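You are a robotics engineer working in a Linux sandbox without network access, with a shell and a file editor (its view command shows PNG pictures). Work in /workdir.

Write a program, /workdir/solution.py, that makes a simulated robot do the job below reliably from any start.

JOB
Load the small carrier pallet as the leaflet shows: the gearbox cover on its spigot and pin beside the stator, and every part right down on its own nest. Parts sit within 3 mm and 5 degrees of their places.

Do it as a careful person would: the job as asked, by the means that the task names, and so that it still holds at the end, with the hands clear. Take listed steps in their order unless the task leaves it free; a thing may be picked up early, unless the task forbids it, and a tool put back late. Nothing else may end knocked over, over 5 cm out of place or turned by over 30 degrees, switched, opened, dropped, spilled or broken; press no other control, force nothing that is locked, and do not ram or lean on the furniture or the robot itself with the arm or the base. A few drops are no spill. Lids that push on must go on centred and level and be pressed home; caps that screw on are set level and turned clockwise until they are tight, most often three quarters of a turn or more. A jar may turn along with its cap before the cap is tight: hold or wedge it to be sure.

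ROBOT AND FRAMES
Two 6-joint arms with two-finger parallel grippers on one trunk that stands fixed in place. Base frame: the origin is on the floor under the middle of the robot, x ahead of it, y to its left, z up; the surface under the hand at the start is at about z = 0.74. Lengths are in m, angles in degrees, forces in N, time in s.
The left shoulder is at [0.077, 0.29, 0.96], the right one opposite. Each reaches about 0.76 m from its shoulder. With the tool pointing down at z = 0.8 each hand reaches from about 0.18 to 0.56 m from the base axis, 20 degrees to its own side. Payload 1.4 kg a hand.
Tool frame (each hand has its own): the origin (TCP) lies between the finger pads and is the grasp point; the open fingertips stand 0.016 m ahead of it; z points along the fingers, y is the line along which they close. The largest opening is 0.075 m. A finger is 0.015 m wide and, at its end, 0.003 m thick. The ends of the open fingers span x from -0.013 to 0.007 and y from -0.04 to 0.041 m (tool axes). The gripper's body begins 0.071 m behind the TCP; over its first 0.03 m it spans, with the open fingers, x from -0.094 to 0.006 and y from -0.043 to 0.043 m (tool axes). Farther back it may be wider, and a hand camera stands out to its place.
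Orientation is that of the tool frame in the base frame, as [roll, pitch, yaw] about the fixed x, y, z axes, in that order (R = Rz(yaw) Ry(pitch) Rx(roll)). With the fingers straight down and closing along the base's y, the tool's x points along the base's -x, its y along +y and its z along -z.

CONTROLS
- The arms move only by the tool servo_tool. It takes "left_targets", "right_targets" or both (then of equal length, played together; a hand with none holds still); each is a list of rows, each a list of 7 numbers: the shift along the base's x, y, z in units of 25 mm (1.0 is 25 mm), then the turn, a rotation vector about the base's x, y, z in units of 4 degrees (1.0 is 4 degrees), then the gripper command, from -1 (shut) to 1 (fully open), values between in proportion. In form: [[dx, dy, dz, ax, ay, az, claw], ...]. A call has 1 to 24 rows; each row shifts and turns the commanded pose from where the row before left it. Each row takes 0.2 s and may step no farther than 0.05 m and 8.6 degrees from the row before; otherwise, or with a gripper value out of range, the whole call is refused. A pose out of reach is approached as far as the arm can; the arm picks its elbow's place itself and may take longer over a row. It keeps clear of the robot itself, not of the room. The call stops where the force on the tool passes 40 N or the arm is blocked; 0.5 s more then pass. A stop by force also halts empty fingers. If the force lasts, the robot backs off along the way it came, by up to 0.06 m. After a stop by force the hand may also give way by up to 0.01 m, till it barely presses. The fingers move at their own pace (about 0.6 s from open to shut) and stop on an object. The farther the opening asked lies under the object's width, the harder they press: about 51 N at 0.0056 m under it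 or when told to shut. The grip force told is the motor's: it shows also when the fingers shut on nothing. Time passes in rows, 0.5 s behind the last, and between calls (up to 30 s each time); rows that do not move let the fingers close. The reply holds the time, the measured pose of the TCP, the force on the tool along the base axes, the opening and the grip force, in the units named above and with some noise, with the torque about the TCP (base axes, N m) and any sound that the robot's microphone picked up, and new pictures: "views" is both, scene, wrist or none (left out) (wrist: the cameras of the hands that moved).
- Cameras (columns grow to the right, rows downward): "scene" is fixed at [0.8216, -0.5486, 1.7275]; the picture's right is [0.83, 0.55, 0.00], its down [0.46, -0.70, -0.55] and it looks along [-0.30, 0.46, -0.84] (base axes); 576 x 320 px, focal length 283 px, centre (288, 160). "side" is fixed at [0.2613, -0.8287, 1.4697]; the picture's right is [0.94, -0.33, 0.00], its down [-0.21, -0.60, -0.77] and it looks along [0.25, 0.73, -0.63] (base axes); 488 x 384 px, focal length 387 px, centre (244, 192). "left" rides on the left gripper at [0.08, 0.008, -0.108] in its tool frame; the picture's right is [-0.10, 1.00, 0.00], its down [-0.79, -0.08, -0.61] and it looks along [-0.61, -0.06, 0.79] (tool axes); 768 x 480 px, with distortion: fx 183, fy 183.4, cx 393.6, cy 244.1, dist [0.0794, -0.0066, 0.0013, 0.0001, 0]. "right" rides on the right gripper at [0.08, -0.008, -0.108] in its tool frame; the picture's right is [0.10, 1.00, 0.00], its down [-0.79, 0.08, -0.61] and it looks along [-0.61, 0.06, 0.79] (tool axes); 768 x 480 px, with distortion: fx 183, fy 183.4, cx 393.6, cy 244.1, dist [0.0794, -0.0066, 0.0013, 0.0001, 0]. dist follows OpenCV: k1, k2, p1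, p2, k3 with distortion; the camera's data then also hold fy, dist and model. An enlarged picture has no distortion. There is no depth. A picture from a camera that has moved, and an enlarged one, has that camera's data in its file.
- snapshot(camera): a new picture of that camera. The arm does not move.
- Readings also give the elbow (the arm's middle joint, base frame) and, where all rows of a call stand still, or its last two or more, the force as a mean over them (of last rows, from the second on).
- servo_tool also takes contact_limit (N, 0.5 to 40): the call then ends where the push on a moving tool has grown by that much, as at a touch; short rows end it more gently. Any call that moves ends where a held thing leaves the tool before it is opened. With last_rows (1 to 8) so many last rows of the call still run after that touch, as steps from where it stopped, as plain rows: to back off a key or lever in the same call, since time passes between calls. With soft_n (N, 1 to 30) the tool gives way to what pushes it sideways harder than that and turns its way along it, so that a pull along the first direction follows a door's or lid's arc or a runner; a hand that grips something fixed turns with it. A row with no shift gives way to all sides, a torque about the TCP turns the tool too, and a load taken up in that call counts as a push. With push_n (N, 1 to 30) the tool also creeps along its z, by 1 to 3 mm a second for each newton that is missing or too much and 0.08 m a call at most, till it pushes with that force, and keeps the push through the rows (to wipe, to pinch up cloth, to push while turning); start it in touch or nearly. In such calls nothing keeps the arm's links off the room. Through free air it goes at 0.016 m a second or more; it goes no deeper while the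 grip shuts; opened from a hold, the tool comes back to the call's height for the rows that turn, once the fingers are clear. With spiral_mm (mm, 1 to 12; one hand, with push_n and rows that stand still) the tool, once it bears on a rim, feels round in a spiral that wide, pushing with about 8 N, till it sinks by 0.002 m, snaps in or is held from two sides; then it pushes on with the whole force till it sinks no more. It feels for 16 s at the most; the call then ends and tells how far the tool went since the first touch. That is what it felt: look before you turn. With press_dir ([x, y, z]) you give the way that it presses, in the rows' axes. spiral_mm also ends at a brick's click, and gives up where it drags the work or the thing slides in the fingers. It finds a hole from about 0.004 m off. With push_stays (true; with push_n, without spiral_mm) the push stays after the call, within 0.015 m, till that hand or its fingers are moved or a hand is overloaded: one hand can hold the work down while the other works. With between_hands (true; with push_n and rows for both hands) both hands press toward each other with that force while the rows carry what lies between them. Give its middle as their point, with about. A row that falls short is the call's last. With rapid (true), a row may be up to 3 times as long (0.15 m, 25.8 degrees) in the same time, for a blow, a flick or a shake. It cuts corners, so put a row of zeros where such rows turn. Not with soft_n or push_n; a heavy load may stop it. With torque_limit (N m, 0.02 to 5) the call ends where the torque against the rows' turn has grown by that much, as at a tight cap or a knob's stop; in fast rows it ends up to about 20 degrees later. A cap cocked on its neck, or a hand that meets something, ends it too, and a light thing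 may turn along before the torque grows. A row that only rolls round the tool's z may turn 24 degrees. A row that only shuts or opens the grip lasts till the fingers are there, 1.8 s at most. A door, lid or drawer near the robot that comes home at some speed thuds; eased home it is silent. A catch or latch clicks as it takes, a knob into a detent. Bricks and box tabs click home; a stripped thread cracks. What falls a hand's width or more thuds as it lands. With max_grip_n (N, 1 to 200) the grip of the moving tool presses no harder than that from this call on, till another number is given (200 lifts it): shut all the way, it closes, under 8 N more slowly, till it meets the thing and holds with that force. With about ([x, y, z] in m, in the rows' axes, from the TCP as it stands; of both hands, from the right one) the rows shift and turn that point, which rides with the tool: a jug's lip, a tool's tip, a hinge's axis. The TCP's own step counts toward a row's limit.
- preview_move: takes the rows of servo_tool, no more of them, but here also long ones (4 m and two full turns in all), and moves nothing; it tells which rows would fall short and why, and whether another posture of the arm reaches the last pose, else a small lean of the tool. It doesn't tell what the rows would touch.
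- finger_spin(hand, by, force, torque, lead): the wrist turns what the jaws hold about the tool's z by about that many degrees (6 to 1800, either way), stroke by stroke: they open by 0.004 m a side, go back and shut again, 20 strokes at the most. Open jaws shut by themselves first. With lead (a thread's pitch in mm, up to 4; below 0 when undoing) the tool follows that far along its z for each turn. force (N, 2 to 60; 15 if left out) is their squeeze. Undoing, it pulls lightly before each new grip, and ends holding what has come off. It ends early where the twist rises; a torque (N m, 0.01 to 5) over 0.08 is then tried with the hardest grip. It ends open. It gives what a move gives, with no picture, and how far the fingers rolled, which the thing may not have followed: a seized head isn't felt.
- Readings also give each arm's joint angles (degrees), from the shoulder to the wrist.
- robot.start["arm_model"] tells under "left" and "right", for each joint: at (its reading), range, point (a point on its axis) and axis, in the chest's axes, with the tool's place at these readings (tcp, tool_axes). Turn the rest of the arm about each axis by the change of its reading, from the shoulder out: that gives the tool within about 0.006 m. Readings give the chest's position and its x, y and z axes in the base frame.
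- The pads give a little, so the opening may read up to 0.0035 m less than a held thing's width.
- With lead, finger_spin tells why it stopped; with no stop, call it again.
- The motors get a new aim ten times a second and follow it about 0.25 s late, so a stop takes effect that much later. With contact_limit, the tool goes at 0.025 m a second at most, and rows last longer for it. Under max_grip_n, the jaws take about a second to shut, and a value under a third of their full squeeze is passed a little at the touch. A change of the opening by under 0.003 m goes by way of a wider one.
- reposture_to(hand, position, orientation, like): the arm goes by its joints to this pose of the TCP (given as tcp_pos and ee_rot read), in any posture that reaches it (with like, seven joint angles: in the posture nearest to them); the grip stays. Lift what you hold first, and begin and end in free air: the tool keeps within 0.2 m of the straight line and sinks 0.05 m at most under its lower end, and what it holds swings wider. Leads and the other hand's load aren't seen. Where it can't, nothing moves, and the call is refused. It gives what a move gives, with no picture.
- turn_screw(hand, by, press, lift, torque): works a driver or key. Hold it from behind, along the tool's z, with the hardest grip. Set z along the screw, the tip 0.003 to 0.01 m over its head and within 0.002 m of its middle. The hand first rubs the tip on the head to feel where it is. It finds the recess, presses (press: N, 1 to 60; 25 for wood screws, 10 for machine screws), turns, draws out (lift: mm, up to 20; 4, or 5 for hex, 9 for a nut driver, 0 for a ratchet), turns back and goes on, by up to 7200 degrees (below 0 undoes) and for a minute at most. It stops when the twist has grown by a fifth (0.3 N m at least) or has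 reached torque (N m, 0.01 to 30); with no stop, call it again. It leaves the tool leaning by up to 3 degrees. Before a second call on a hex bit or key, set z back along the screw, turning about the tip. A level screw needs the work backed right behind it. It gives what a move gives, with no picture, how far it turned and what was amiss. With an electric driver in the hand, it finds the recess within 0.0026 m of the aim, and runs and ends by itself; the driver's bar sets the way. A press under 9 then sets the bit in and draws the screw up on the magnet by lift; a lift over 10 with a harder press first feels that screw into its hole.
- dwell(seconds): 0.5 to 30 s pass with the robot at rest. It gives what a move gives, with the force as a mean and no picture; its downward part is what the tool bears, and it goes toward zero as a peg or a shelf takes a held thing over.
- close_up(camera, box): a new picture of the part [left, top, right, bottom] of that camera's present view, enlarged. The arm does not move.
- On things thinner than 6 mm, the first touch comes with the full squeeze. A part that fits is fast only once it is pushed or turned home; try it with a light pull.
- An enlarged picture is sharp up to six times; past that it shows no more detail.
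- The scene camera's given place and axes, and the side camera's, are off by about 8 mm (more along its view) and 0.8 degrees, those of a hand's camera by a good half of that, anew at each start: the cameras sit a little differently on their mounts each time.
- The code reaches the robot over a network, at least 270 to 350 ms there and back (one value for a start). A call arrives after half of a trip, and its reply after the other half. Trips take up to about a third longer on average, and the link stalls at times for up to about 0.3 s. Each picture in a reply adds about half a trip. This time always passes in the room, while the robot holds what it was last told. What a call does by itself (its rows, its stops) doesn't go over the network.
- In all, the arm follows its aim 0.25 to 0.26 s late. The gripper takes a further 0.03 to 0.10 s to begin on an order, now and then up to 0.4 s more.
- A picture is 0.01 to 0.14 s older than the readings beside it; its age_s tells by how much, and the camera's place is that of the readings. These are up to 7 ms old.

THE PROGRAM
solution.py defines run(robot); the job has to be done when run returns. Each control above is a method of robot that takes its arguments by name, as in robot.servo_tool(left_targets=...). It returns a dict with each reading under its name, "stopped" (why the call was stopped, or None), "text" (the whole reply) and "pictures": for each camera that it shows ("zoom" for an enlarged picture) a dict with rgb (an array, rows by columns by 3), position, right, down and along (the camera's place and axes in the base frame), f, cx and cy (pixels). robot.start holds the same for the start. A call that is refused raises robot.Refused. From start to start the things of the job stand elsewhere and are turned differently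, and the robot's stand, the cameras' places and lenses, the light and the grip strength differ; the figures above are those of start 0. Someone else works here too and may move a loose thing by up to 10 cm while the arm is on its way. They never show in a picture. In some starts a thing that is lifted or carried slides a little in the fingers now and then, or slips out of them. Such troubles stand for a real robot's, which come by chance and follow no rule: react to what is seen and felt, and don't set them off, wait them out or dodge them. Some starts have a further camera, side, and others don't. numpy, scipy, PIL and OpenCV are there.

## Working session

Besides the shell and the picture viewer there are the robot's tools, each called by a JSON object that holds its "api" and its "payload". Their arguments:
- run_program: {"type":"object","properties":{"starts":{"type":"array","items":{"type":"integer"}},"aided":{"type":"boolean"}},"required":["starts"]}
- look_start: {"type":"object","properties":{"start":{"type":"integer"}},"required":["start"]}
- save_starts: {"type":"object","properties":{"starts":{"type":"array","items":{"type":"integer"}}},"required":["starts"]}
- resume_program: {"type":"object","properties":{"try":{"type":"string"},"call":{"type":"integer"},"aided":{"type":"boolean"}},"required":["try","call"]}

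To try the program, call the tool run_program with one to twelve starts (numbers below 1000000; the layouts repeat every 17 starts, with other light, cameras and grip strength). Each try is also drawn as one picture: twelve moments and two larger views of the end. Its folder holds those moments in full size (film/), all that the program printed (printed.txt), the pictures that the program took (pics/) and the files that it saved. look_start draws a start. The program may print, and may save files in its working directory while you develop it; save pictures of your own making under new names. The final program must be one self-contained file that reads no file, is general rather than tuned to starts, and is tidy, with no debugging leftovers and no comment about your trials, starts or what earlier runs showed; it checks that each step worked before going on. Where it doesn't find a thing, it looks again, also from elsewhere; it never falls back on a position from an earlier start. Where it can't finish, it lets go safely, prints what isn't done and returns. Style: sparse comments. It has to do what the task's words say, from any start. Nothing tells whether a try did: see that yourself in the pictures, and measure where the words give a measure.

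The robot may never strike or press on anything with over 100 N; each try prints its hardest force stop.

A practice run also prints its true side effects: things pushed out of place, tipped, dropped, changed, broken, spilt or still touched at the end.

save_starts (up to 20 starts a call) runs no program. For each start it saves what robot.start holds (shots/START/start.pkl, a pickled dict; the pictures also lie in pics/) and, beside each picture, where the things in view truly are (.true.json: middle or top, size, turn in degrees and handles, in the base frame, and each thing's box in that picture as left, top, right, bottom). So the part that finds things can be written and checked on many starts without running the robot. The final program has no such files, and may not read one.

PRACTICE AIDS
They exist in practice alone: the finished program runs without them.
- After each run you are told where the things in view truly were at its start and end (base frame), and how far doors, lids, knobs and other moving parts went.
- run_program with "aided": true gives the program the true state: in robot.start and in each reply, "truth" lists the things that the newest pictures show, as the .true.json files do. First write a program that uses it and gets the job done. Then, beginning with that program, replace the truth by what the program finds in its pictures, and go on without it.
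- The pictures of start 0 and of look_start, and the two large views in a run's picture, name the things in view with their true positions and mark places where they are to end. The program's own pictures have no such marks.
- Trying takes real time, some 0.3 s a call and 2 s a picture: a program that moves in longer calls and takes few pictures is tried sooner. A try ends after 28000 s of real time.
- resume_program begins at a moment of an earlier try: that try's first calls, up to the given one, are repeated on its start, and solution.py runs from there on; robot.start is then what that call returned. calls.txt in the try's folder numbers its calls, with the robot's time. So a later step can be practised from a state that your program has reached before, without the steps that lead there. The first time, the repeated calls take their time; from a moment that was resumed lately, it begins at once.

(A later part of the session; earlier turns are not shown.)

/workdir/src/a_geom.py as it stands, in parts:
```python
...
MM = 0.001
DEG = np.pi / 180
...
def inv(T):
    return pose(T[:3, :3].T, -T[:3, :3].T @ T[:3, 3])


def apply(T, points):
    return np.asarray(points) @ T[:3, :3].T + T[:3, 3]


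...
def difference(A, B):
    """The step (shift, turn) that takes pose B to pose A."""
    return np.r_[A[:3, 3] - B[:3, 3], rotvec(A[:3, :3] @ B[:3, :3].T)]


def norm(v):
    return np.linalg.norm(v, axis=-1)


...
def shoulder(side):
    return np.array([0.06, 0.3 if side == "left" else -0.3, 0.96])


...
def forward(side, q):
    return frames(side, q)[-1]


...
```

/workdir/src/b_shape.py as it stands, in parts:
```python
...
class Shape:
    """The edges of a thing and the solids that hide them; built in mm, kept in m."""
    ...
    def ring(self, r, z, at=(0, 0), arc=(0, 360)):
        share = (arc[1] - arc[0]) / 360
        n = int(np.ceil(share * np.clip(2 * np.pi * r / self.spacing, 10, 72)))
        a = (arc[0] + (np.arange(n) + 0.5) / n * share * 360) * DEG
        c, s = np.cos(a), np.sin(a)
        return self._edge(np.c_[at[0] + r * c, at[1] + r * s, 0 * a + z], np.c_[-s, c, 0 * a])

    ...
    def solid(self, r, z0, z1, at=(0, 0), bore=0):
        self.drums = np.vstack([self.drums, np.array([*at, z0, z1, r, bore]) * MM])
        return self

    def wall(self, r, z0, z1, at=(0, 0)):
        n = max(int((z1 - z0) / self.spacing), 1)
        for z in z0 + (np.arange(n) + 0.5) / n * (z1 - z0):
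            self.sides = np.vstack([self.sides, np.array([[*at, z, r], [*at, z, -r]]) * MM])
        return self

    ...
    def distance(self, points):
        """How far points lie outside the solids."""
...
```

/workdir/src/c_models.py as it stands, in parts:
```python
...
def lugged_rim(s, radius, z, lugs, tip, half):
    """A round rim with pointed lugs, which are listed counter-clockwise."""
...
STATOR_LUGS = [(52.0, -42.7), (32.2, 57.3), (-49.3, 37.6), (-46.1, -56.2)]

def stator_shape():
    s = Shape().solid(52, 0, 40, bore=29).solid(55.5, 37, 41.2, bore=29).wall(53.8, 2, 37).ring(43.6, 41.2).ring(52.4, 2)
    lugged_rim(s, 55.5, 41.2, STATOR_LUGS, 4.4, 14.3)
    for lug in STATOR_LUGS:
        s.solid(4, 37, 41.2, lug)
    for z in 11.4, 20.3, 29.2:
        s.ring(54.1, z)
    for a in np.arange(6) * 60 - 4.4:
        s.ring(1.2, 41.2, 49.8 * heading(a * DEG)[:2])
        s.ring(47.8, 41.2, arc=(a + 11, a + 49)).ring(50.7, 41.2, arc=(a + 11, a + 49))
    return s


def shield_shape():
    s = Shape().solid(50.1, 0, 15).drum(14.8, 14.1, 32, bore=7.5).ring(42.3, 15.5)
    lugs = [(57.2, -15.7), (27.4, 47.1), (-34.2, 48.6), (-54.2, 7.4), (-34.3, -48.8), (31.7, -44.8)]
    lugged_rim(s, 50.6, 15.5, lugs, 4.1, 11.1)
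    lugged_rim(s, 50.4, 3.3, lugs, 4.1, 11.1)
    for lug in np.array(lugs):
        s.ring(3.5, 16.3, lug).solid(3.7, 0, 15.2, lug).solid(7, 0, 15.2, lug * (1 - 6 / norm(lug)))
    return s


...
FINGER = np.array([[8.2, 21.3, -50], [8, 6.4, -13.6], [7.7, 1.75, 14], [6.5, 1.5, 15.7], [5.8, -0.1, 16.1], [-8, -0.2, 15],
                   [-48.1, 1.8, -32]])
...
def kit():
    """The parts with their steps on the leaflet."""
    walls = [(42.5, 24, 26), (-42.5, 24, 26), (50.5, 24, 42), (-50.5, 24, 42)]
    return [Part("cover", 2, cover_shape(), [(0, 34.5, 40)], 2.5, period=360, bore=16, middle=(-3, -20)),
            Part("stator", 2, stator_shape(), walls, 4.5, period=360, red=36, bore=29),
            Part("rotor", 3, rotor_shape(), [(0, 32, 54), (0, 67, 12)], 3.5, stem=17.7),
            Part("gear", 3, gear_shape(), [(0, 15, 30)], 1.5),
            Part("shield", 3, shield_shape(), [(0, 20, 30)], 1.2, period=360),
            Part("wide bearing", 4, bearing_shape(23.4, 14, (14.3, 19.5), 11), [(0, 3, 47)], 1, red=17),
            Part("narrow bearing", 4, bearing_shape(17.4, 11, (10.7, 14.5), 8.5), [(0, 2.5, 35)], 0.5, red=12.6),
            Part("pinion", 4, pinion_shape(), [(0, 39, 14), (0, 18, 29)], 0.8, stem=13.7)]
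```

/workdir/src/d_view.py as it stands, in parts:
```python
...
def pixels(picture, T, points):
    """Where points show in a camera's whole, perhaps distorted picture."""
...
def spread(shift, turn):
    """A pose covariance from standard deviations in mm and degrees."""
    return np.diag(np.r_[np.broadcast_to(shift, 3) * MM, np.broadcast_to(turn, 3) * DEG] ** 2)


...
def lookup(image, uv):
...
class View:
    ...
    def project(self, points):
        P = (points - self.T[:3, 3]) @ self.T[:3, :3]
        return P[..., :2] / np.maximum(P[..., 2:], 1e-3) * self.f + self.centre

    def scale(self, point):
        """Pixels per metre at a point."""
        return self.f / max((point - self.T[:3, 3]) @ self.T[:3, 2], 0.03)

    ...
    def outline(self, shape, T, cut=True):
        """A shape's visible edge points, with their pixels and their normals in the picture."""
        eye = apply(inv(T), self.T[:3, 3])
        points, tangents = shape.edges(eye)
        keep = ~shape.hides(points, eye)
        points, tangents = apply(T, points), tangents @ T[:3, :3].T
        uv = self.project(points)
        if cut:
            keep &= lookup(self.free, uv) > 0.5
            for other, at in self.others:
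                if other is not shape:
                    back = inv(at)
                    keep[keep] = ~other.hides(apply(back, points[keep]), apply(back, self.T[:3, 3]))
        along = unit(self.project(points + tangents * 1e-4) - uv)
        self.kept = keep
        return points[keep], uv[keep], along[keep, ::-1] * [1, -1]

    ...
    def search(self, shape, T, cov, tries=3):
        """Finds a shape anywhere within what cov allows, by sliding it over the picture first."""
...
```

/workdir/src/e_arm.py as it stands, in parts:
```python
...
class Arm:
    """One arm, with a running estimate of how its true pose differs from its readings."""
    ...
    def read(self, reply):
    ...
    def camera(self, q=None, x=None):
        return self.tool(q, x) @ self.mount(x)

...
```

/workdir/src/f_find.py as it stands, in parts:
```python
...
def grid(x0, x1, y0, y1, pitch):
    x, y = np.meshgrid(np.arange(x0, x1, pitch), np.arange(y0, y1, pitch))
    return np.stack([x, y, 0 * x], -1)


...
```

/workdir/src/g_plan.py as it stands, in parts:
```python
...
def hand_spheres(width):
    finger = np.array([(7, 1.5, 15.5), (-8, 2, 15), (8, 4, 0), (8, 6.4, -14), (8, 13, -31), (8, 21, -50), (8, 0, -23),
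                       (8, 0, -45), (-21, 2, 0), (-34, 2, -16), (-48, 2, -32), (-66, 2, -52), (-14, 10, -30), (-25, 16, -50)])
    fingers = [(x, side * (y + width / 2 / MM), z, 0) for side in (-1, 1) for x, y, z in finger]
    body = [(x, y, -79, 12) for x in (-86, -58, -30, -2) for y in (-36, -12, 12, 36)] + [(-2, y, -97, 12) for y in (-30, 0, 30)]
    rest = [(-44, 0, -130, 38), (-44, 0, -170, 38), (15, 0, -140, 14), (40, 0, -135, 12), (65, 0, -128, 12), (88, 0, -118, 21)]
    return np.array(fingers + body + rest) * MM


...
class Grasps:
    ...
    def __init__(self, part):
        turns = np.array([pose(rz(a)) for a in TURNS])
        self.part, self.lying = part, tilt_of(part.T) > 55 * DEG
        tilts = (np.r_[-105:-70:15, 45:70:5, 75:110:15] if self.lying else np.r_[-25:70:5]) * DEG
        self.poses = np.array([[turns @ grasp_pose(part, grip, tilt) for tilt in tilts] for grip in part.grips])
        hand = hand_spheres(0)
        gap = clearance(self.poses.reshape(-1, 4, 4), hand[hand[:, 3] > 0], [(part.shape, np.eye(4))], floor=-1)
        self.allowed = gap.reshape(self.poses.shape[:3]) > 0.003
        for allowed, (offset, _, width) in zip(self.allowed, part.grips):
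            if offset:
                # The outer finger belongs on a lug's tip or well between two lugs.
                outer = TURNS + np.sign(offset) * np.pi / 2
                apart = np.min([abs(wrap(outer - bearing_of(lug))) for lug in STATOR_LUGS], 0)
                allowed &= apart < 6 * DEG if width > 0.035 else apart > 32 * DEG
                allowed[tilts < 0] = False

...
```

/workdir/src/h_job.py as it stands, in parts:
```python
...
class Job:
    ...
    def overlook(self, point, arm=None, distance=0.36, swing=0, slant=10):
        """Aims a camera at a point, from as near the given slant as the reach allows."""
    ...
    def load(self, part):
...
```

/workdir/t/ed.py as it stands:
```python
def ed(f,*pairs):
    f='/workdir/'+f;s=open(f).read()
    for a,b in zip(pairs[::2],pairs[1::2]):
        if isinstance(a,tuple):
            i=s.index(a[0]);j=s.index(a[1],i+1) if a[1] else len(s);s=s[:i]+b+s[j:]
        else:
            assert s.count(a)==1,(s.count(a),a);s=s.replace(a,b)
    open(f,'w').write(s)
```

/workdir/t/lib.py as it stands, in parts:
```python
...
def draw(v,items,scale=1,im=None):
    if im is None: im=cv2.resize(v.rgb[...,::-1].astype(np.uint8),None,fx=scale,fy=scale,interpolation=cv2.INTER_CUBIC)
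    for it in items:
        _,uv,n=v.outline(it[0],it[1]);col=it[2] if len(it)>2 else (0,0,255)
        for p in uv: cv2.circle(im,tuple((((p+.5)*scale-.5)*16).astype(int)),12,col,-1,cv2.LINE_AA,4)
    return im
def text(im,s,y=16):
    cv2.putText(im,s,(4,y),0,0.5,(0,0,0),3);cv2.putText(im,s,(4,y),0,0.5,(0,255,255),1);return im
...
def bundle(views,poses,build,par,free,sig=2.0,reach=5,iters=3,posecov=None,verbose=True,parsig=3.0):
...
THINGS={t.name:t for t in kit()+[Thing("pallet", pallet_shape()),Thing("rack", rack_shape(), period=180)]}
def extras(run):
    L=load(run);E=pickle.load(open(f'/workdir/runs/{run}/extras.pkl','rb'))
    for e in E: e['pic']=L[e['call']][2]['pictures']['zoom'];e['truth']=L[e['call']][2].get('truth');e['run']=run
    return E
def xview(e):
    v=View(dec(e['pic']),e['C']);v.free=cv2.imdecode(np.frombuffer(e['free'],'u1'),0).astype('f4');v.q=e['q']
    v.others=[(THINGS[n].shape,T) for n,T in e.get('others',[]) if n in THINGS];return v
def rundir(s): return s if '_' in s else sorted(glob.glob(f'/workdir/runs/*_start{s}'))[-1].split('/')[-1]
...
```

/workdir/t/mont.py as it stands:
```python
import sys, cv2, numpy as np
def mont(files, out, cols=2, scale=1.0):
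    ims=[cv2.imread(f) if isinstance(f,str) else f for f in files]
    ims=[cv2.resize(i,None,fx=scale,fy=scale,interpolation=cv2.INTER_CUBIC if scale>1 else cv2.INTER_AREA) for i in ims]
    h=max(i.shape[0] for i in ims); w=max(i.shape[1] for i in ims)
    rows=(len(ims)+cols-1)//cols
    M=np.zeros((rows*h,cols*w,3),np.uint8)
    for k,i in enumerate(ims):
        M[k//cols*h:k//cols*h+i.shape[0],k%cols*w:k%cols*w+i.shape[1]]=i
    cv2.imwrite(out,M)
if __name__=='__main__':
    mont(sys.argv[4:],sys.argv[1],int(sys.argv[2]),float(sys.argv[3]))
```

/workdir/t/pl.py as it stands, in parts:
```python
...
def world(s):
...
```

```bash
cd /workdir && grep -e seek -e leaflet runs/019_start6/out.txt | cut -c1-130; echo; grep -v -e tap -e down runs/019_start9/out.txt | grep -A8 'plan stator 15.7' | cut -c1-170;  grep -v -e tap -e down runs/019_start0/out.txt | grep -A9 'plan stator 27' | cut -c1-170; grep -v -e tap -e down runs/019_start3/out.txt | grep -A32 'plan rotor 12.1' | cut -c1-170
```

```text
  #25 leaflet m0.97 n39 [4.2 -41. 0.1 -0. -0. -2.3]
  #29 seek 0.81 stator m0.87 n503 [1.1 -0.3 -0.7 -0.1 -0.1 -0.1] truth [723. -399.] 0 -82.0 0
  #30 seek 0.47 rotor m0.45 n144 [-8. 0. 2.3 -0.1 4.1 -0. ] truth [453. -366.] -11 91.0 90
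  #34 seek 0.71 rack m0.62 n256 [-2.5 -2. 5.5 1.1 -0.6 0.8]
  #35 seek 0.61 gear m0.26 n231 [-3.3 -4.5 1.1 0.4 2.7 -0. ] truth [313. -269.] 0 67.0 0
  #36 seek 0.56 rotor m0.43 n156 [-10.8 -1.1 6.9 -0.3 2.1 0.1] truth [453. -366.] -11 91.0 90
  #37 seek 0.76 wide bearing m0.81 n289 [-6.2 3.2 15.2 -0.2 -0.8 -0. ] truth [521. -532.] 0 -68.0 0
  #38 seek 0.85 narrow bearing m0.83 n218 [-0.7 -1.1 2.7 0.2 0.3 0. ] truth [413. -285.] 0 -148.0 0
  #42 seek 0.60 shield m0.65 n387 [0.7 1.5 -1. -0.9 0.2 -0.2] truth [426. 239.] 0 62.0 0
  #43 seek 0.75 gear m0.80 n229 [0.1 0.2 1. 0.1 0.1 0. ] truth [313. -269.] 0 67.0 0
  #44 seek 0.49 rotor m0.48 n155 [1.3 0.2 -0.9 0.3 0.2 0. ] truth [453. -366.] -11 91.0 90
  #45 seek 0.50 pinion m0.37 n144 [-1.7 1.2 9.8 -1.4 0.1 -0.1] truth [281. -371.] 0 -24.0 0
  #51 seek 0.48 rotor m0.39 n155 [1.4 -2.3 -0.7 -0.5 -0.2 -0. ] truth [453. -366.] -11 91.0 90
  #52 seek 0.52 pinion m0.32 n143 [-2.4 3.2 14.8 -0.4 -1.6 0.1] truth [281. -371.] 0 -24.0 0
  #56 seek 0.67 cover m0.66 n699 [0.5 -0.1 -0.3 -0.1 -0.2 -0. ] truth [680. 312.] 0 9.0 0
  #57 seek 0.50 pinion m0.35 n144 [2.1 1.1 -2.9 1.2 0.2 0. ] truth [281. -371.] 0 -24.0 0
  #63 seek 0.49 rotor m0.46 n151 [1.9 3.3 -2.2 0.3 -0.2 0. ] truth [453. -366.] -11 91.0 90
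  #64 seek 0.52 rotor m0.32 n201 [-4.1 0.4 2.3 -0.8 -5. 6.3] truth [453. -366.] -11 91.0 90
  #65 seek 0.54 pinion m0.56 n59 [2.1 7.9 0.4 0.1 0.2 0.1] truth [281. -371.] 0 -24.0 0
  #69 seek 0.50 rotor m0.45 n153 [2.1 1.9 -1.9 -0.1 -0. -0. ] truth [453. -366.] -11 91.0 90
  #70 seek 0.57 rotor m0.65 n216 [0. 0.3 -0.8 -0. 1.1 0.2] truth [453. -366.] -11 91.0 90

plan stator 15.7/5.2 here 2.9 right tilt 60 [-50.5 42. ] [69. -105. 27. 0.] [16. 73. 48. 13. 45. 35.] [21. 72. 46. 3. -25. -16.]
  #139 sight stator m0.70 n490 [1.3 -0.1 -2. 0.2 0. -0. ] truth [735. -180.] 0 -178.0 0
  #144 sight stator m0.49 n515 [0.6 1.1 -0.2 0.1 -0.1 -0. ] truth [735. -180.] 0 -178.0 0
  slid [1.9 0.9 -2.5 0.1 -0.6 0.1]
  shut [-1. -1.6 0.5 -0.3 0.1 -0.1] 46.5
stator: the fingers did not close on it
plan stator 16.7/5.4 here 3.0 right tilt 55 [-42.5 26. ] [-160. -300. 0. -75.] [7. 70. 54. -1. 4. 3.] [17. 24. 152. -54. 1. 1.]
  #157 sight stator m0.70 n495 [-1.5 0.8 0.8 0.1 -0. -0.2] truth [735. -180.] 0 -179.0 0
  #160 sight stator m0.55 n503 [0.3 -1.8 -0.8 0. 0.4 -0.3] truth [735. -180.] 0 -179.0 0
plan stator 27.9/11.8 here 9.6 right tilt 60 [50.5 42. ] [80. -360. 0. 0.] [4. 76. 46. 0. -8. -4.] [10. 60. 78. -11. 31. 21.]
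  #99 sight stator m0.73 n431 [4. -4.1 -2.3 0.1 -0. -0.7] truth [763. -279.] 0 -50.0 0
  #102 sight stator m0.39 n516 [6.2 1.7 3.6 -0.4 0.6 0.4] truth [763. -279.] 0 -50.0 0
  #106 sight stator m0.41 n513 [-3.2 1.7 0.6 0.1 1.3 -0.3] truth [763. -279.] 0 -50.0 0
  #108 sight stator m0.44 n516 [3.3 1. -0. 0.2 1. 0.9] truth [763. -279.] 0 -50.0 0
  slid [-3. -0.9 -11.9 0. 1. 0.2]
  settle 11 [-0.3 -0.4 -0.6 -0. 0.2 -0. ]
  shut [0. 1.3 -1.1 0.2 0.1 0.6] 41.4
  #128 held w41.4 stator m0.43 n361 [12.8 4.2 -5. 2.5 -3.4 6.3] truth [761. -278.] 14 -44.0 2
  #130 held w41.4 stator m0.61 n491 [-1.9 -5.4 -1.2 -1.3 1.9 0.9] truth [636. -305.] 21 -89.0 6
plan rotor 12.1/3.0 here 1.5 right tilt 65 [0. 54.] [-83. -70. 24. -40.] [25. 67. 52. 54. 23. -57.] [32. 35. 129. -55. -3. 2.]
  #241 sight rotor m0.57 n239 [-0.2 -0.4 1.7 -1.2 0. 0. ] truth [561. -176.] -13 -4.0 85
  #245 sight rotor m0.56 n237 [0.1 0.1 0. -0.2 0. -0.2] truth [561. -176.] -13 -4.0 85
  slid [-3.1 -1. -10.2 -0.6 0.8 -0. ]
  settle 18 [-3. -1.5 -5. -0.6 1.4 0.4]
rotor: the fingers do not get round it
plan rotor 11.7/2.9 here 1.4 right tilt 65 [0. 54.] [-83. -70. 24. -40.] [26. 68. 50. 55. 24. -56.] [32. 35. 129. -55. -3. 2.]
  #267 sight rotor m0.51 n181 [0.1 0.6 -0.8 0.8 -0. 0.2] truth [562. -176.] -13 -5.0 85
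  #269 sight rotor m0.56 n180 [0.4 -0.2 -0.2 0.2 -0. 0. ] truth [562. -176.] -13 -5.0 85
  slid [-2.1 -2.8 -8. -0.2 0.9 0.1]
  settle 18 [-1.7 -0.4 -4.8 0. 0.6 -0.2]
rotor: the fingers do not get round it
plan rotor 12.0/3.0 here 1.4 right tilt 65 [0. 54.] [-83. -70. 24. -40.] [25. 67. 52. 54. 23. -57.] [32. 35. 129. -55. -3. 2.]
  #291 sight rotor m0.53 n184 [-0.4 1. 1. -0.1 -0. 0.1] truth [562. -176.] -13 -5.0 85
  settle 9 [2.8 1.3 0.8 -0. 0.1 -0.6]
  #302 sight rotor m0.60 n237 [0.2 -1.4 -0.3 -0.3 0. -0.2] truth [562. -176.] -13 -5.0 85
  slid [-3. -2.8 -6.9 -0.8 1.1 -0.1]
  settle 18 [-3. -1. -4.1 -0.3 1.2 -0.2]
  shut [-6.8 -2.1 -5.3 -0.6 2.4 -0.1] 52.9
  #329 held w52.9 rotor m0.60 n200 [8.6 0.8 -1.7 0.8 -0.8 -0.1] truth [570. -173.] 15 -4.0 84
  #332 held w52.9 rotor m0.69 n200 [1. 0.5 -0.1 0. -0.1 -0. ] truth [483. -27.] 62 -66.0 2
  #333 pallet m0.64 n945 [0.1 -0.1 -0.2 -0. 0. -0. ]
  settle 10 [1.6 1.5 2.8 0.6 -0.7 -0.1]
  #345 held w52.9 rotor m0.70 n136 [5.4 3.6 1. 3.1 -4.9 0. ] truth [486. -22.] 43 -67.0 5
  #346 pallet m0.60 n880 [-0.3 0.4 -0.3 -0.1 0. 0. ]
  settle 12 [0.8 0.9 1.2 0.2 -0.3 0.1]
  #376 pallet m0.71 n609 [-0.1 0.5 0.1 0. 0. 0. ]
  #377 sight rotor m0.77 n186 [-1.3 0.3 -0.5 0.2 -0.1 0. ] truth [486. -20.] 24 -67.0 0
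plan gear 2.1/1.2 here 0.3 right tilt 30 [0. 30.] [-51. 8. 30. 40.] [1. 26. 128. -8. 0. 5.] [37. 57. 61. 27. -3. 2.]
  #379 sight gear m0.71 n215 [-0.9 -0.4 -0.5 -0. 0. -0. ] truth [451. -288.] 0 -41.0 0
  #382 sight gear m0.74 n213 [0.5 -0. 0.2 0. -0.1 0. ] truth [451. -288.] 0 -41.0 0
  slid [-3.6 -0.2 -4.2 -0. 0.8 -0.2]
  settle 8 [0.8 0.3 0.3 0.2 -0.6 -0.3]
```

```bash
cd /workdir && cat t/x.py; python3 t/x.py 3 0.7 0:102,108,128 6:33r,65 3:302
```

```text
exec(open('/workdir/t/lib.py').read())
# x.py cols scale run:call,call ...
ims=[]
for a in sys.argv[3:]:
  r,cs=a.split(':');r=rundir(r);E=extras(r);L=load(r)
  for c in cs.split(','):
    raw=c.endswith('r');c=int(c.strip('r'));im=dec(list(L[c][2]['pictures'].values())[0])['rgb'][...,::-1].copy()
    for e in E:
        if e['call']==c and not raw:
            v=xview(e);cv2.drawContours(im,cv2.findContours(v.free.astype('u1'),cv2.RETR_LIST,cv2.CHAIN_APPROX_SIMPLE)[0],-1,(0,200,0))
            if 'name' in e and e['name'] in THINGS: draw(v,[(THINGS[e['name']].shape,e['T'])],im=im)
    ims.append(text(np.ascontiguousarray(im[::-1,::-1]),a.split(':')[0]+' #%d'%c))
mont(ims,'/workdir/t/a.png',int(sys.argv[1]),float(sys.argv[2]))
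```

View /workdir/t/a.png

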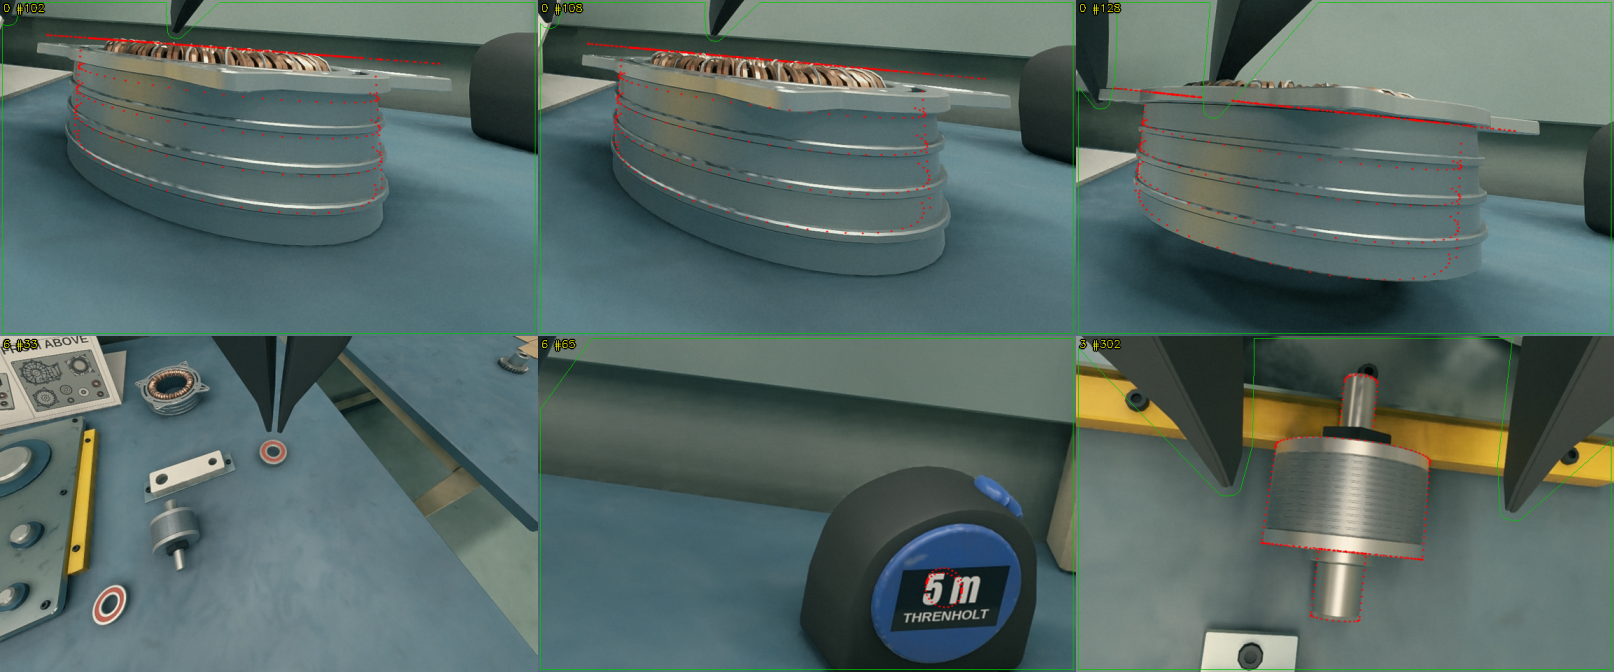

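```bash
cd /workdir && cat > /tmp/b.py <<'E'
__name__='x'
exec(open('/workdir/t/pl.py').read())
np.set_printoptions(precision=0)
E=extras('019_start3');L=load('019_start3');e=[e for e in E if e['call']==245][0]
j=world(3);arm=j.arms[1];R=type('R',(),dict(start=L[0][2]));arm=Arm(R,'right')
off=e['C']@inv(forward('right',e['q'])@arm.given_mount)
for c in 255,262:
  T=off@read(L[c][2],'right');S=hand_spheres(.072);P=apply(T,S[:,:3]);print(T[:3,3]/MM,T[:3,2]*100,L[c][2]['right_force'])
  for n,X in e['others']:
    d=THINGS[n].shape.distance(apply(inv(X),P))-S[:,3]
    if d.min()<.02: print(n,round(d.min()/MM,1),S[d.argmin()]/MM)
A=[]
for s in range(17):
    j=world(s);A+=[apply(inv(j.pallet.T),p.T[:3,3])[:2] for p in j.parts]
    print(s,apply(inv(j.pallet.T),[shoulder('left'),shoulder('right')])[:,:2].ravel()/MM,end=';')
A=np.array(A).reshape(17,8,2)/MM;print();print(A.min(0).T,A.max(0).T)
E
python3 /tmp/b.py
```

```text
[ 558. -172.  781.] [ 24. -37. -90.] [-4.3, -2.4, 2.1]
pallet 7.3 [-21.  38.   0.   0.]
stator 4.9 [-48. -38. -32.   0.]
rotor 7.7 [ 7. 38. 16.  0.]
[ 558. -172.  781.] [ 24. -37. -90.] [1.2, 1.3, 2.5]
pallet 6.9 [-21.  38.   0.   0.]
stator 4.4 [-48. -38. -32.   0.]
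rotor 8.3 [ 7. 38. 16.  0.]
0 [-510.  250. -510. -350.];1 [-510.  350. -510. -250.];2 [-560.  300. -560. -300.];3 [-510.  250. -510. -350.];4 [-315.  120. -740. -304.];5 [-510.  300. -510. -300.];6 [-510.  350. -510. -250.];7 [-510.  350. -510. -250.];8 [-510.  250. -510. -350.];9 [-510.  150. -510. -450.];10 [-510.  200. -510. -400.];11 [-510.  300. -510. -300.];12 [-510.  250. -510. -350.];13 [-560.  250. -560. -350.];14 [-510.  200. -510. -400.];15 [-560.  300. -560. -300.];16 [-510.  200. -510. -400.];
[[  45.   64. -271. -271. -282. -273. -246. -324.]
 [ 329. -463. -522. -338.  206. -544. -528. -475.]] [[ 217.  206.   41.  -43.  -54.  -49.  -57.   29.]
 [ 436. -307.  -55. -148.  399.  -78. -235. -106.]]
```

```bash
cd /workdir && cat > t/cov.py <<'E'
__name__='x'
exec(open('/workdir/t/pl.py').read())
spots=eval(sys.argv[1]);kw=eval(sys.argv[2]);ims=[]
for s in 6,9,13,4:
    j=world(s);got={}
    j.travel=lambda q:got.update(q=q);j.park=lambda:0
    G=grid(-.42,.36,-.66,.66,.004);P=apply(j.pallet.T,G);im=np.zeros(G.shape,'f4')
    for k,sp in enumerate(spots):
        j.overlook(apply(j.pallet.T,[*sp,0]),**kw);a=j.arm;C=a.camera(got['q']);c=np.array([a.lens['cx'],a.lens['cy']]);ok=True
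        for off in [0,0,.06],[-.03,0,0],[0,.03,0],[0,-.03,0]:
            uv=pixels(a.lens,C,P+off)-c;ok&=(uv>[-225,-230]).all(-1)&(uv<[225,55]).all(-1)
            f=np.vstack([FINGER,[[-75,0,-62],[-75,22,-62],[8,24,-66]]])*MM;f=np.vstack([f,f*[1,-1,1]])
            m=np.zeros((480,768),'f4');cv2.fillConvexPoly(m,cv2.convexHull(pixels(a.lens,a.given_mount,f).astype('i4')),1);ok&=lookup(m,uv+c)<.5
        ok&=norm(P-C[:3,3])<.55;im+=ok[...,None]*80
    for L in range(17):
        w=world(L)
        for p in w.parts: x,y,_=apply(inv(w.pallet.T),p.T[:3,3]);cv2.circle(im,(int((x+.42)/.004),int((y+.66)/.004)),1,(0,0,255),-1)
    ims.append(np.ascontiguousarray(im.clip(0,255).astype('u1').transpose(1,0,2)[::-1,::-1]))
cv2.imwrite('t/a.png',np.hstack([np.pad(i,((0,0),(0,4),(0,0)),constant_values=255) for i in ims]))
E
python3 t/cov.py "[(0.08,-0.38),(-0.25,-0.42),(-0.29,-0.12),(-0.25,0.35),(0.08,0.38)]" "dict(distance=.38)"
```

```text
(no output)
```

View /workdir/t/a.png

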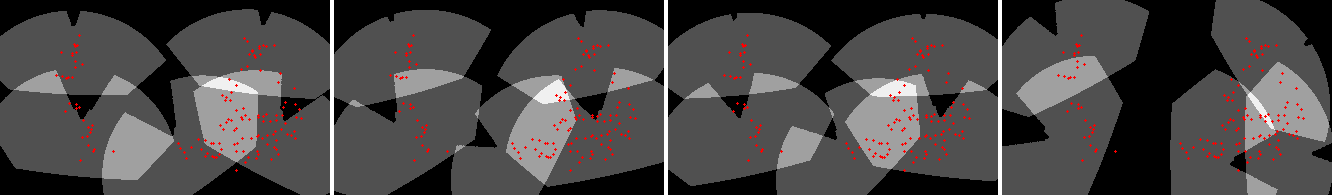

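```bash
cd /workdir && cat > t/st3.py <<'E'
exec(open('/workdir/t/lib.py').read())
np.set_printoptions(precision=1)
def build(p):
    s = Shape().solid(52, 0, 40, bore=29).solid(55.2, 37.5, 41.2, bore=29).solid(40,41,44.5,bore=29).ring(43.6, 41.2).ring(p['r0'], p['z0'])
    for z in p['zf'],41.2: lugged_rim(s, p['R'], z, STATOR_LUGS, 4.4, 14.3)
    for lug in np.array(STATOR_LUGS):
        s.solid(4, 37.5, 41.2, lug).solid(7.5,37.5,41.2,lug*(0.5+26/norm(lug)))
        for z in 38,39,40: s.wall(p['tip'],z-.4,z+.6,lug)
    zs=[p['z1']+k*p['dz'] for k in range(3)]
    for z in zs: s.ring(p['rr'], z).ring(p['rr2'], z-p['t']).solid(53.5,z-1.2,z-.2)
    for z in 2.5,12.5,21.5,30.5: s.wall(p['rw'],z,z+5.01)
    for a in np.arange(6) * 60 - 4.4:
        s.ring(47.8, 41.2, arc=(a + 11, a + 49)).ring(50.7, 41.2, arc=(a + 11, a + 49))
    return s
if __name__=='__main__':
  E=[e for r in sys.argv[1:] for e in extras(rundir(r)) if e.get('name')=='stator' and e['match']>.52 and e['tag']!='check']
  print(len(E));V=[xview(e) for e in E];P=[e['T'] for e in E]
  for v in V: v.others=[o for o in v.others if o[0] is not THINGS['stator'].shape]
  par=dict(r0=52.4,z0=1.5,zf=37.5,R=55.5,tip=4.4,z1=11.4,dz=8.9,rr=54.1,rr2=54.1,t=1.6,rw=52.8)
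  for sig,reach in (2.5,6),(1.5,4),(1,3):
    par,ms=bundle(V,P,build,par,list(par),sig=sig,reach=reach,iters=3);print({k:round(float(v),2) for k,v in par.items()})
  sh=build(par);o=np.argsort([abs(apply(inv(T),v.T[:3,3])[2]-.041) for v,T in zip(V,P)])
  mont([text(np.ascontiguousarray(draw(V[i],[(sh,P[i])])[::-1,::-1]),'%.2f'%ms[i]) for i in o[[0,6,14,22]]],'t/a.png',2,1)
E
python3 t/st3.py 3 6 9 0 018_start14 018_start2
```

```text
64
match 0.632 min 0.45 step 0.51 | match 0.634 min 0.44 step 0.21 | match 0.635 min 0.44 step 0.11 | 
{'r0': 52.62, 'z0': 2.31, 'zf': 37.45, 'R': 55.48, 'tip': 4.47, 'z1': 11.42, 'dz': 8.88, 'rr': 54.03, 'rr2': 53.75, 't': 1.65, 'rw': 53.07}
match 0.634 min 0.44 step 0.15 | match 0.653 min 0.44 step 0.10 | match 0.665 min 0.44 step 0.11 | 
{'r0': 52.6, 'z0': 2.5, 'zf': 37.52, 'R': 55.51, 'tip': 4.48, 'z1': 11.18, 'dz': 8.92, 'rr': 54.05, 'rr2': 53.89, 't': 1.48, 'rw': 53.38}
match 0.669 min 0.44 step 0.13 | match 0.676 min 0.44 step 0.04 | match 0.676 min 0.44 step 0.03 | 
{'r0': 52.61, 'z0': 2.59, 'zf': 37.57, 'R': 55.53, 'tip': 4.49, 'z1': 11.17, 'dz': 8.92, 'rr': 54.08, 'rr2': 54.05, 't': 1.32, 'rw': 53.51}
```

View /workdir/t/a.png

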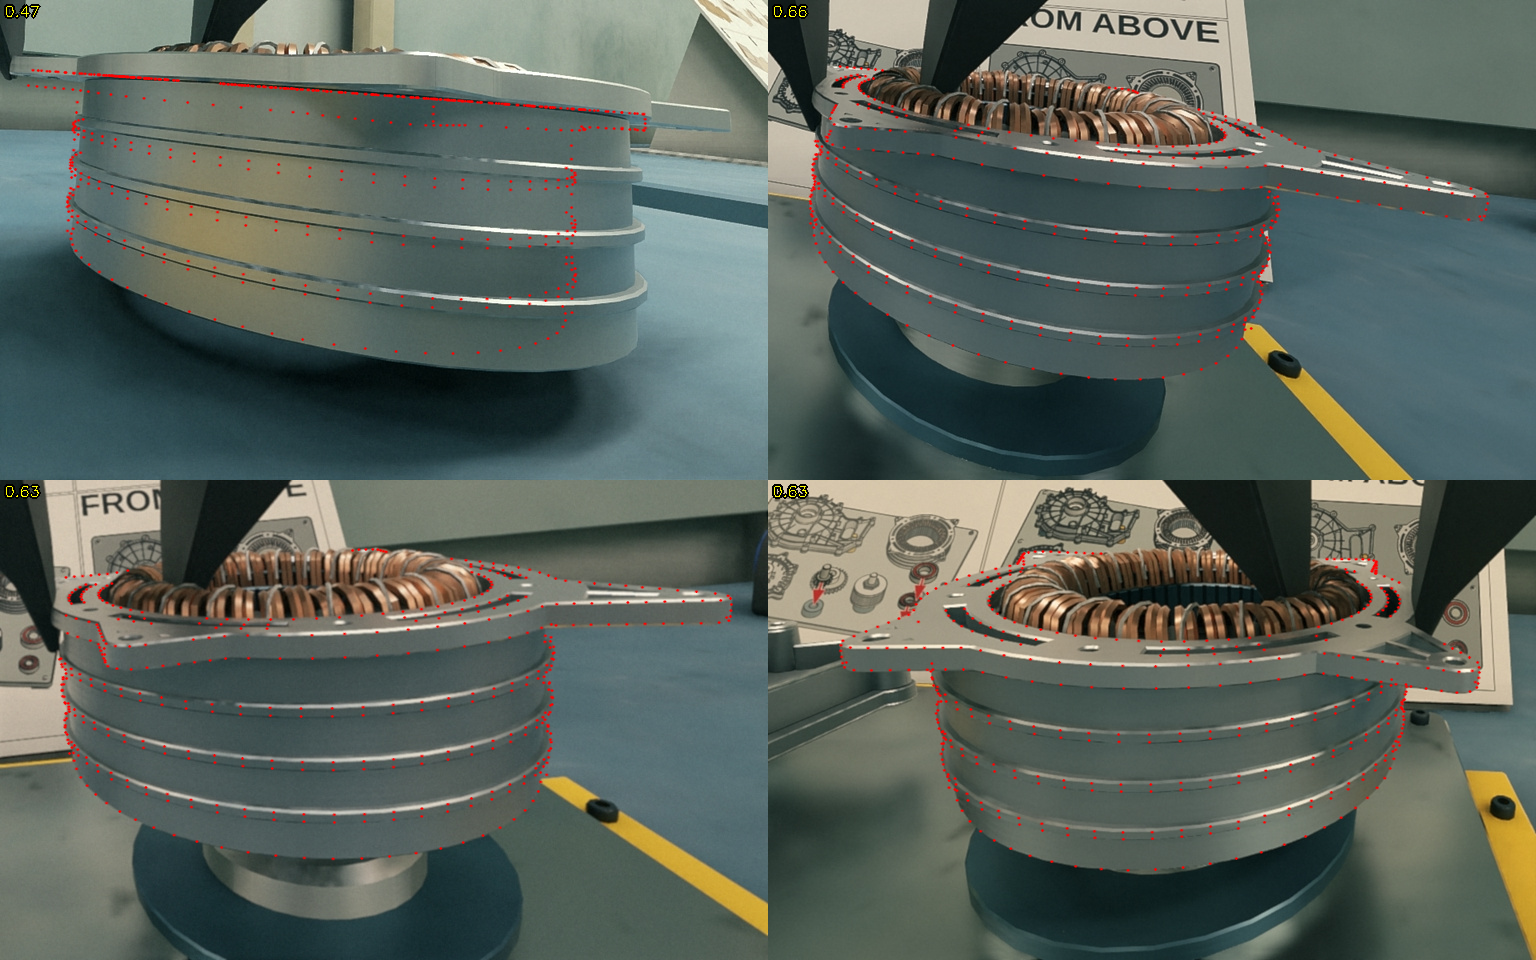

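```bash
cd /workdir && cat > /tmp/e.py <<'E'
exec(open('/workdir/t/ed.py').read())
ed('src/c_models.py',('def stator_shape():','def shield_shape'),'''def stator_shape():
    s = Shape().solid(52, 0, 40, bore=29).solid(55.2, 37.6, 41.2, bore=29).solid(40, 41, 44, bore=29).ring(43.6, 41.2).ring(52.6, 2.6)
    for z in 37.6, 41.2:
        lugged_rim(s, 55.5, z, STATOR_LUGS, 4.4, 14.3)
    for lug in np.array(STATOR_LUGS):
        s.solid(4, 37.6, 41.2, lug).solid(7.5, 37.6, 41.2, lug * (0.5 + 26 / norm(lug)))
        for z in 37.5, 38.5, 39.5:
            s.wall(4.4, z, z + 1.8, lug)
    for z in 11.2, 20.1, 29:
        s.ring(54.1, z).ring(54.1, z - 1.3).solid(53.5, z - 1.2, z - 0.2).wall(52.6, z + 1, z + 6.5)
    for a in np.arange(6) * 60 - 4.4:
        s.ring(47.8, 41.2, arc=(a + 11, a + 49)).ring(50.7, 41.2, arc=(a + 11, a + 49))
    return s.wall(52.6, 3, 8.5)


''',
'walls = [(42.5, 24, 26), (-42.5, 24, 26), (50.5, 24, 42), (-50.5, 24, 42)]','walls = [(42.5, 24, 26), (-42.5, 24, 26)]')
ed('src/d_view.py','''        uv = self.project(points)
        if cut:
''','''        uv = self.project(points)
        # Edges that fall on one another count once.
        cells = np.floor(uv / (0.45 * shape.spacing * MM * self.scale(T[:3, 3]))) @ [1, 1j]
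        keep[keep] = np.isin(range(keep.sum()), np.unique(cells[keep], return_index=True)[1])
        if cut:
''','''        self.kept = keep
''','''        self.kept = keep  # DEV
''')
ed('src/g_plan.py',
('    finger = np.array([(7, 1.5, 15.5)','    body = [(x'),'''    corners = np.array([(8, 0, -45), (8, 0, 0), (8, 21, -50), (8, 6.4, -14), (7, 2, 15.5), (-8, 2.5, 15), (-68, 3, -54), (-25, 16, -50)])
    finger = np.vstack([np.linspace(a, b, n, endpoint=False) for a, b, n in zip(corners, corners[1:], (2, 1, 3, 3, 2, 9, 2))])
    fingers = [(x, side * (y + width / 2 / MM), z, 0) for side in (-1, 1) for x, y, z in [*finger, (-14, 10, -30)]]
''',
'''                # The outer finger belongs on a lug's tip or well between two lugs.''','''                # The outer finger belongs well between two lugs.''',
'''                allowed &= apart < 6 * DEG if width > 0.035 else apart > 32 * DEG''','''                allowed &= apart > 32 * DEG''',
'for allowed, (offset, _, width) in zip(self.allowed, part.grips):','for allowed, offset in zip(self.allowed, part.grips[:, 0]):')
E
python3 /tmp/e.py; cat > t/re.py <<'E'
exec(open('/workdir/t/lib.py').read())
np.set_printoptions(precision=1)
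names=sys.argv[1];ims=[];S={}
for r in sys.argv[2:]:
  for e in extras(rundir(r)):
    tag=e['tag'].split()[0]
    if tag in('sight','held') and (e['name'] in names or names=='all') and e['call']<700:
        v=xview(e);sh=THINGS[e['name']].shape
        f=v.search(sh,e['prior'],spread(4.5,(2,2,3)) if tag=='sight' else spread(3,3))
        d=difference(f.T,e['T'])/np.repeat([MM,DEG],3);S.setdefault((e['name'],tag),[]).append((e['match'],f.match,f.count))
        if norm(d[:3])>1.5 or norm(d[3:])>1.5:
            print(r,e['call'],tag,e['name'],'%.2f>%.2f'%(e['match'],f.match),d);ims.append(text(np.ascontiguousarray(draw(v,[(sh,f.T)])[::-1,::-1]),'%s %d %.2f'%(r,e['call'],f.match)))
for k,x in sorted(S.items()): x=np.array(x);print(k,len(x),'old %.2f min %.2f new %.2f min %.2f n %d'%(x[:,0].mean(),x[:,0].min(),x[:,1].mean(),x[:,1].min(),x[:,2].min()))
if ims: mont(ims[:12],'t/a.png',3,.7)
E
python3 t/re.py all 3 6 9 0 018_start14 018_start2 | sed 's/  */ /g'
```

```text
Traceback (most recent call last):
  File "/workdir/t/re.py", line 1, in <module>
    exec(open('/workdir/t/lib.py').read())
  File "<string>", line 1, in <module>
  File "/workdir/t/re.py", line 1, in <module>
    exec(open('/workdir/t/lib.py').read())
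  File "<string>", line 1, in <module>
AttributeError: module 're' has no attribute 'compile' (consider renaming '/workdir/t/re.py' since it has the same name as the standard library module named 're' and prevents importing that standard library module)
```

View /workdir/t/a.png

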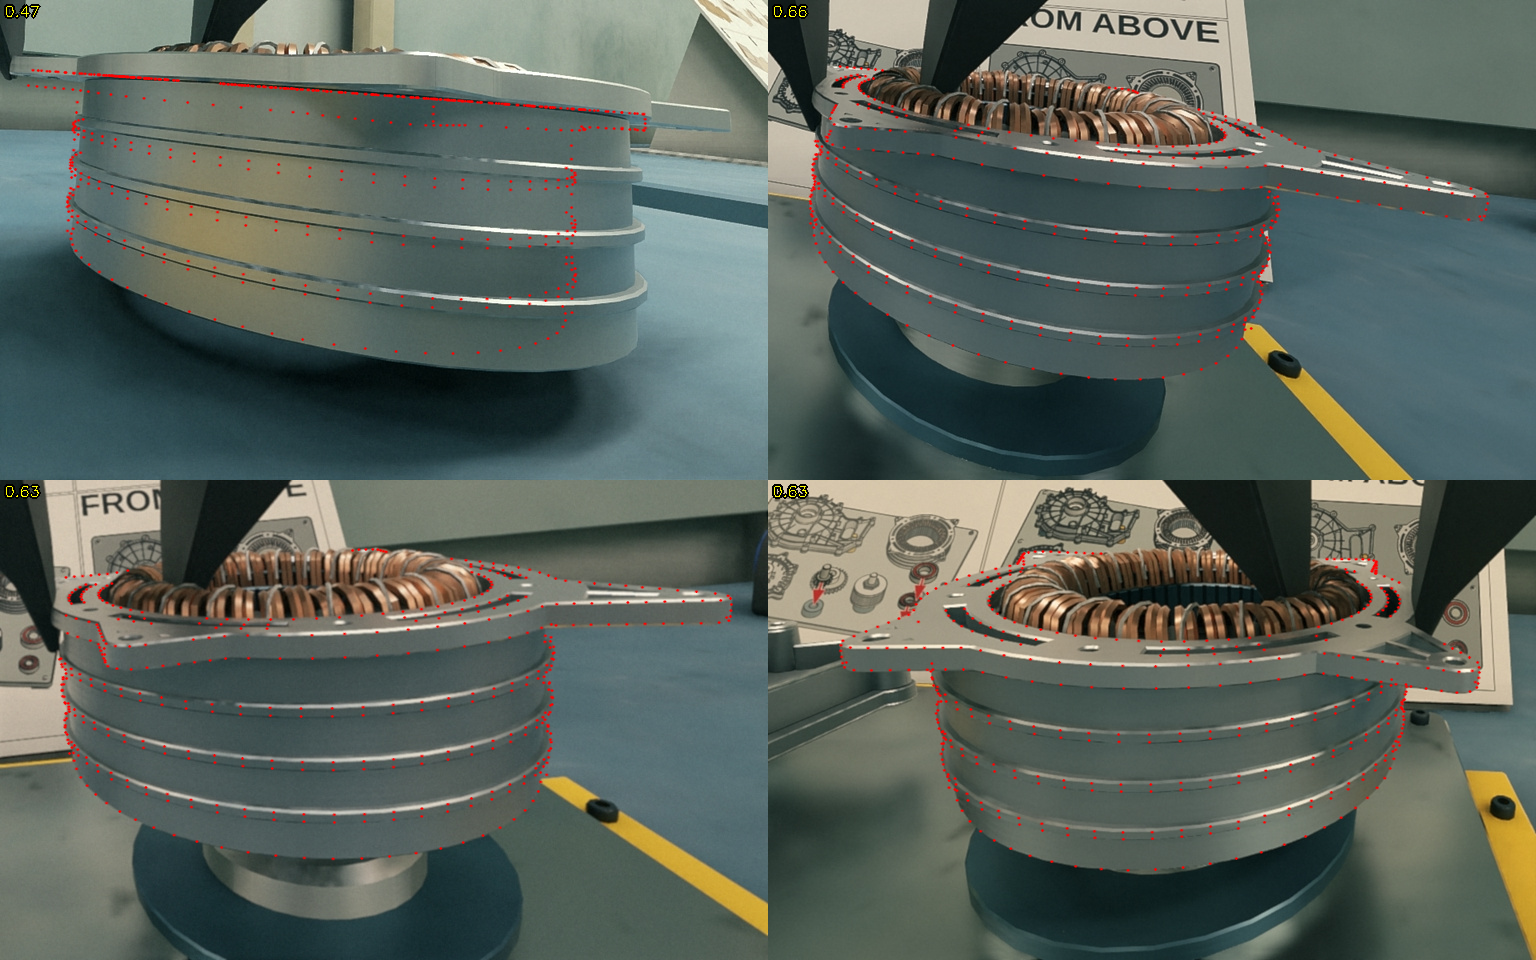

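```bash
cd /workdir && mv t/re.py t/redo.py && rm -rf t/__pycache__; python3 t/redo.py all 3 6 9 0 018_start14 018_start2 | sed 's/  */ /g'
```

```text
3 162 held stator 0.48>0.71 [ 2.2 1.2 7.2 1.7 -9.4 2.6]
3 165 held stator 0.45>0.33 [ 0. -4.1 -0. -0.2 -0. -2.3]
3 173 held stator 0.47>0.35 [ 0.4 -4.2 -0. 0. 0. -0.1]
3 345 held rotor 0.70>0.42 [-5.1 -4.4 -2.3 -3.3 3.9 -0.1]
6 329 sight shield 0.67>0.63 [ 0.5 0.8 -1. 2.6 -1.1 -0.2]
9 173 held stator 0.61>0.61 [-1.9 -1.1 1.8 0.1 -1.6 -3. ]
9 176 held stator 0.63>0.56 [-1.1 0. 2.2 1.2 -2.3 -3. ]
9 185 held stator 0.58>0.63 [-1.6 -1.4 2.4 0.6 -2.1 -8.5]
0 102 sight stator 0.39>0.72 [-6. 1.7 -4. 0.5 -0.9 -0.3]
0 106 sight stator 0.41>0.71 [-2.3 0.1 -4.7 0.1 -1.5 0. ]
0 108 sight stator 0.44>0.72 [-6.1 -1. -4.4 -0. -1.3 -0.9]
0 128 held stator 0.43>0.67 [-10.2 -2.8 0.4 -2.3 3.3 -3.8]
0 130 held stator 0.61>0.34 [ 4.7 4.8 0.5 0.5 -0.7 -0.5]
0 138 held stator 0.62>0.31 [-6.8 -6.5 0.5 -0.2 1.6 -4.4]
0 150 sight stator 0.47>0.74 [-2.7 1.5 1. -0.2 0.4 -0.7]
0 308 held shield 0.62>0.59 [-0.4 -0.5 -1.1 -1.3 1.8 0.1]
0 312 held shield 0.53>0.51 [ 0.7 -0.1 -0.1 0.2 -2.2 0.3]
018_start14 56 sight cover 0.12>0.12 [ 0.1 1.3 -0.2 1.4 -2.3 -1.5]
018_start14 128 held stator 0.43>0.69 [-2.1 -0. 6. 2.2 -5.3 -4.2]
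018_start14 131 held stator 0.47>0.37 [ 1.2 1.3 0.1 0.2 -0.4 -1.4]
018_start14 136 held stator 0.50>0.37 [ 2.4 -0.5 0.6 0.5 0.7 -3.6]
018_start14 440 sight pinion 0.72>0.63 [-1.9 0. 0.9 0. 0.4 0. ]
018_start14 672 sight pinion 0.70>0.64 [-1.4 0. 0.5 0. 0.6 -0. ]
018_start2 216 held stator 0.58>0.54 [-0.5 0.2 -0.1 -0.2 0.2 7.2]
('cover', 'held') 24 old 0.50 min 0.44 new 0.50 min 0.45 n 348
('cover', 'sight') 26 old 0.51 min 0.12 new 0.51 min 0.12 n 448
('gear', 'held') 18 old 0.69 min 0.62 new 0.68 min 0.60 n 136
('gear', 'sight') 19 old 0.70 min 0.59 new 0.68 min 0.58 n 190
('narrow bearing', 'held') 24 old 0.75 min 0.65 new 0.73 min 0.67 n 136
('narrow bearing', 'sight') 24 old 0.76 min 0.69 new 0.75 min 0.68 n 192
('pinion', 'held') 12 old 0.62 min 0.44 new 0.60 min 0.44 n 76
('pinion', 'sight') 26 old 0.68 min 0.60 new 0.66 min 0.58 n 135
('rotor', 'held') 21 old 0.68 min 0.58 new 0.66 min 0.42 n 119
('rotor', 'sight') 26 old 0.71 min 0.51 new 0.71 min 0.53 n 159
('shield', 'held') 20 old 0.57 min 0.51 new 0.56 min 0.50 n 264
('shield', 'sight') 18 old 0.59 min 0.49 new 0.58 min 0.49 n 314
('stator', 'held') 30 old 0.55 min 0.43 new 0.57 min 0.31 n 337
('stator', 'sight') 38 old 0.68 min 0.39 new 0.72 min 0.63 n 425
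('wide bearing', 'held') 18 old 0.76 min 0.66 new 0.74 min 0.63 n 200
('wide bearing', 'sight') 18 old 0.81 min 0.76 new 0.79 min 0.75 n 255
```

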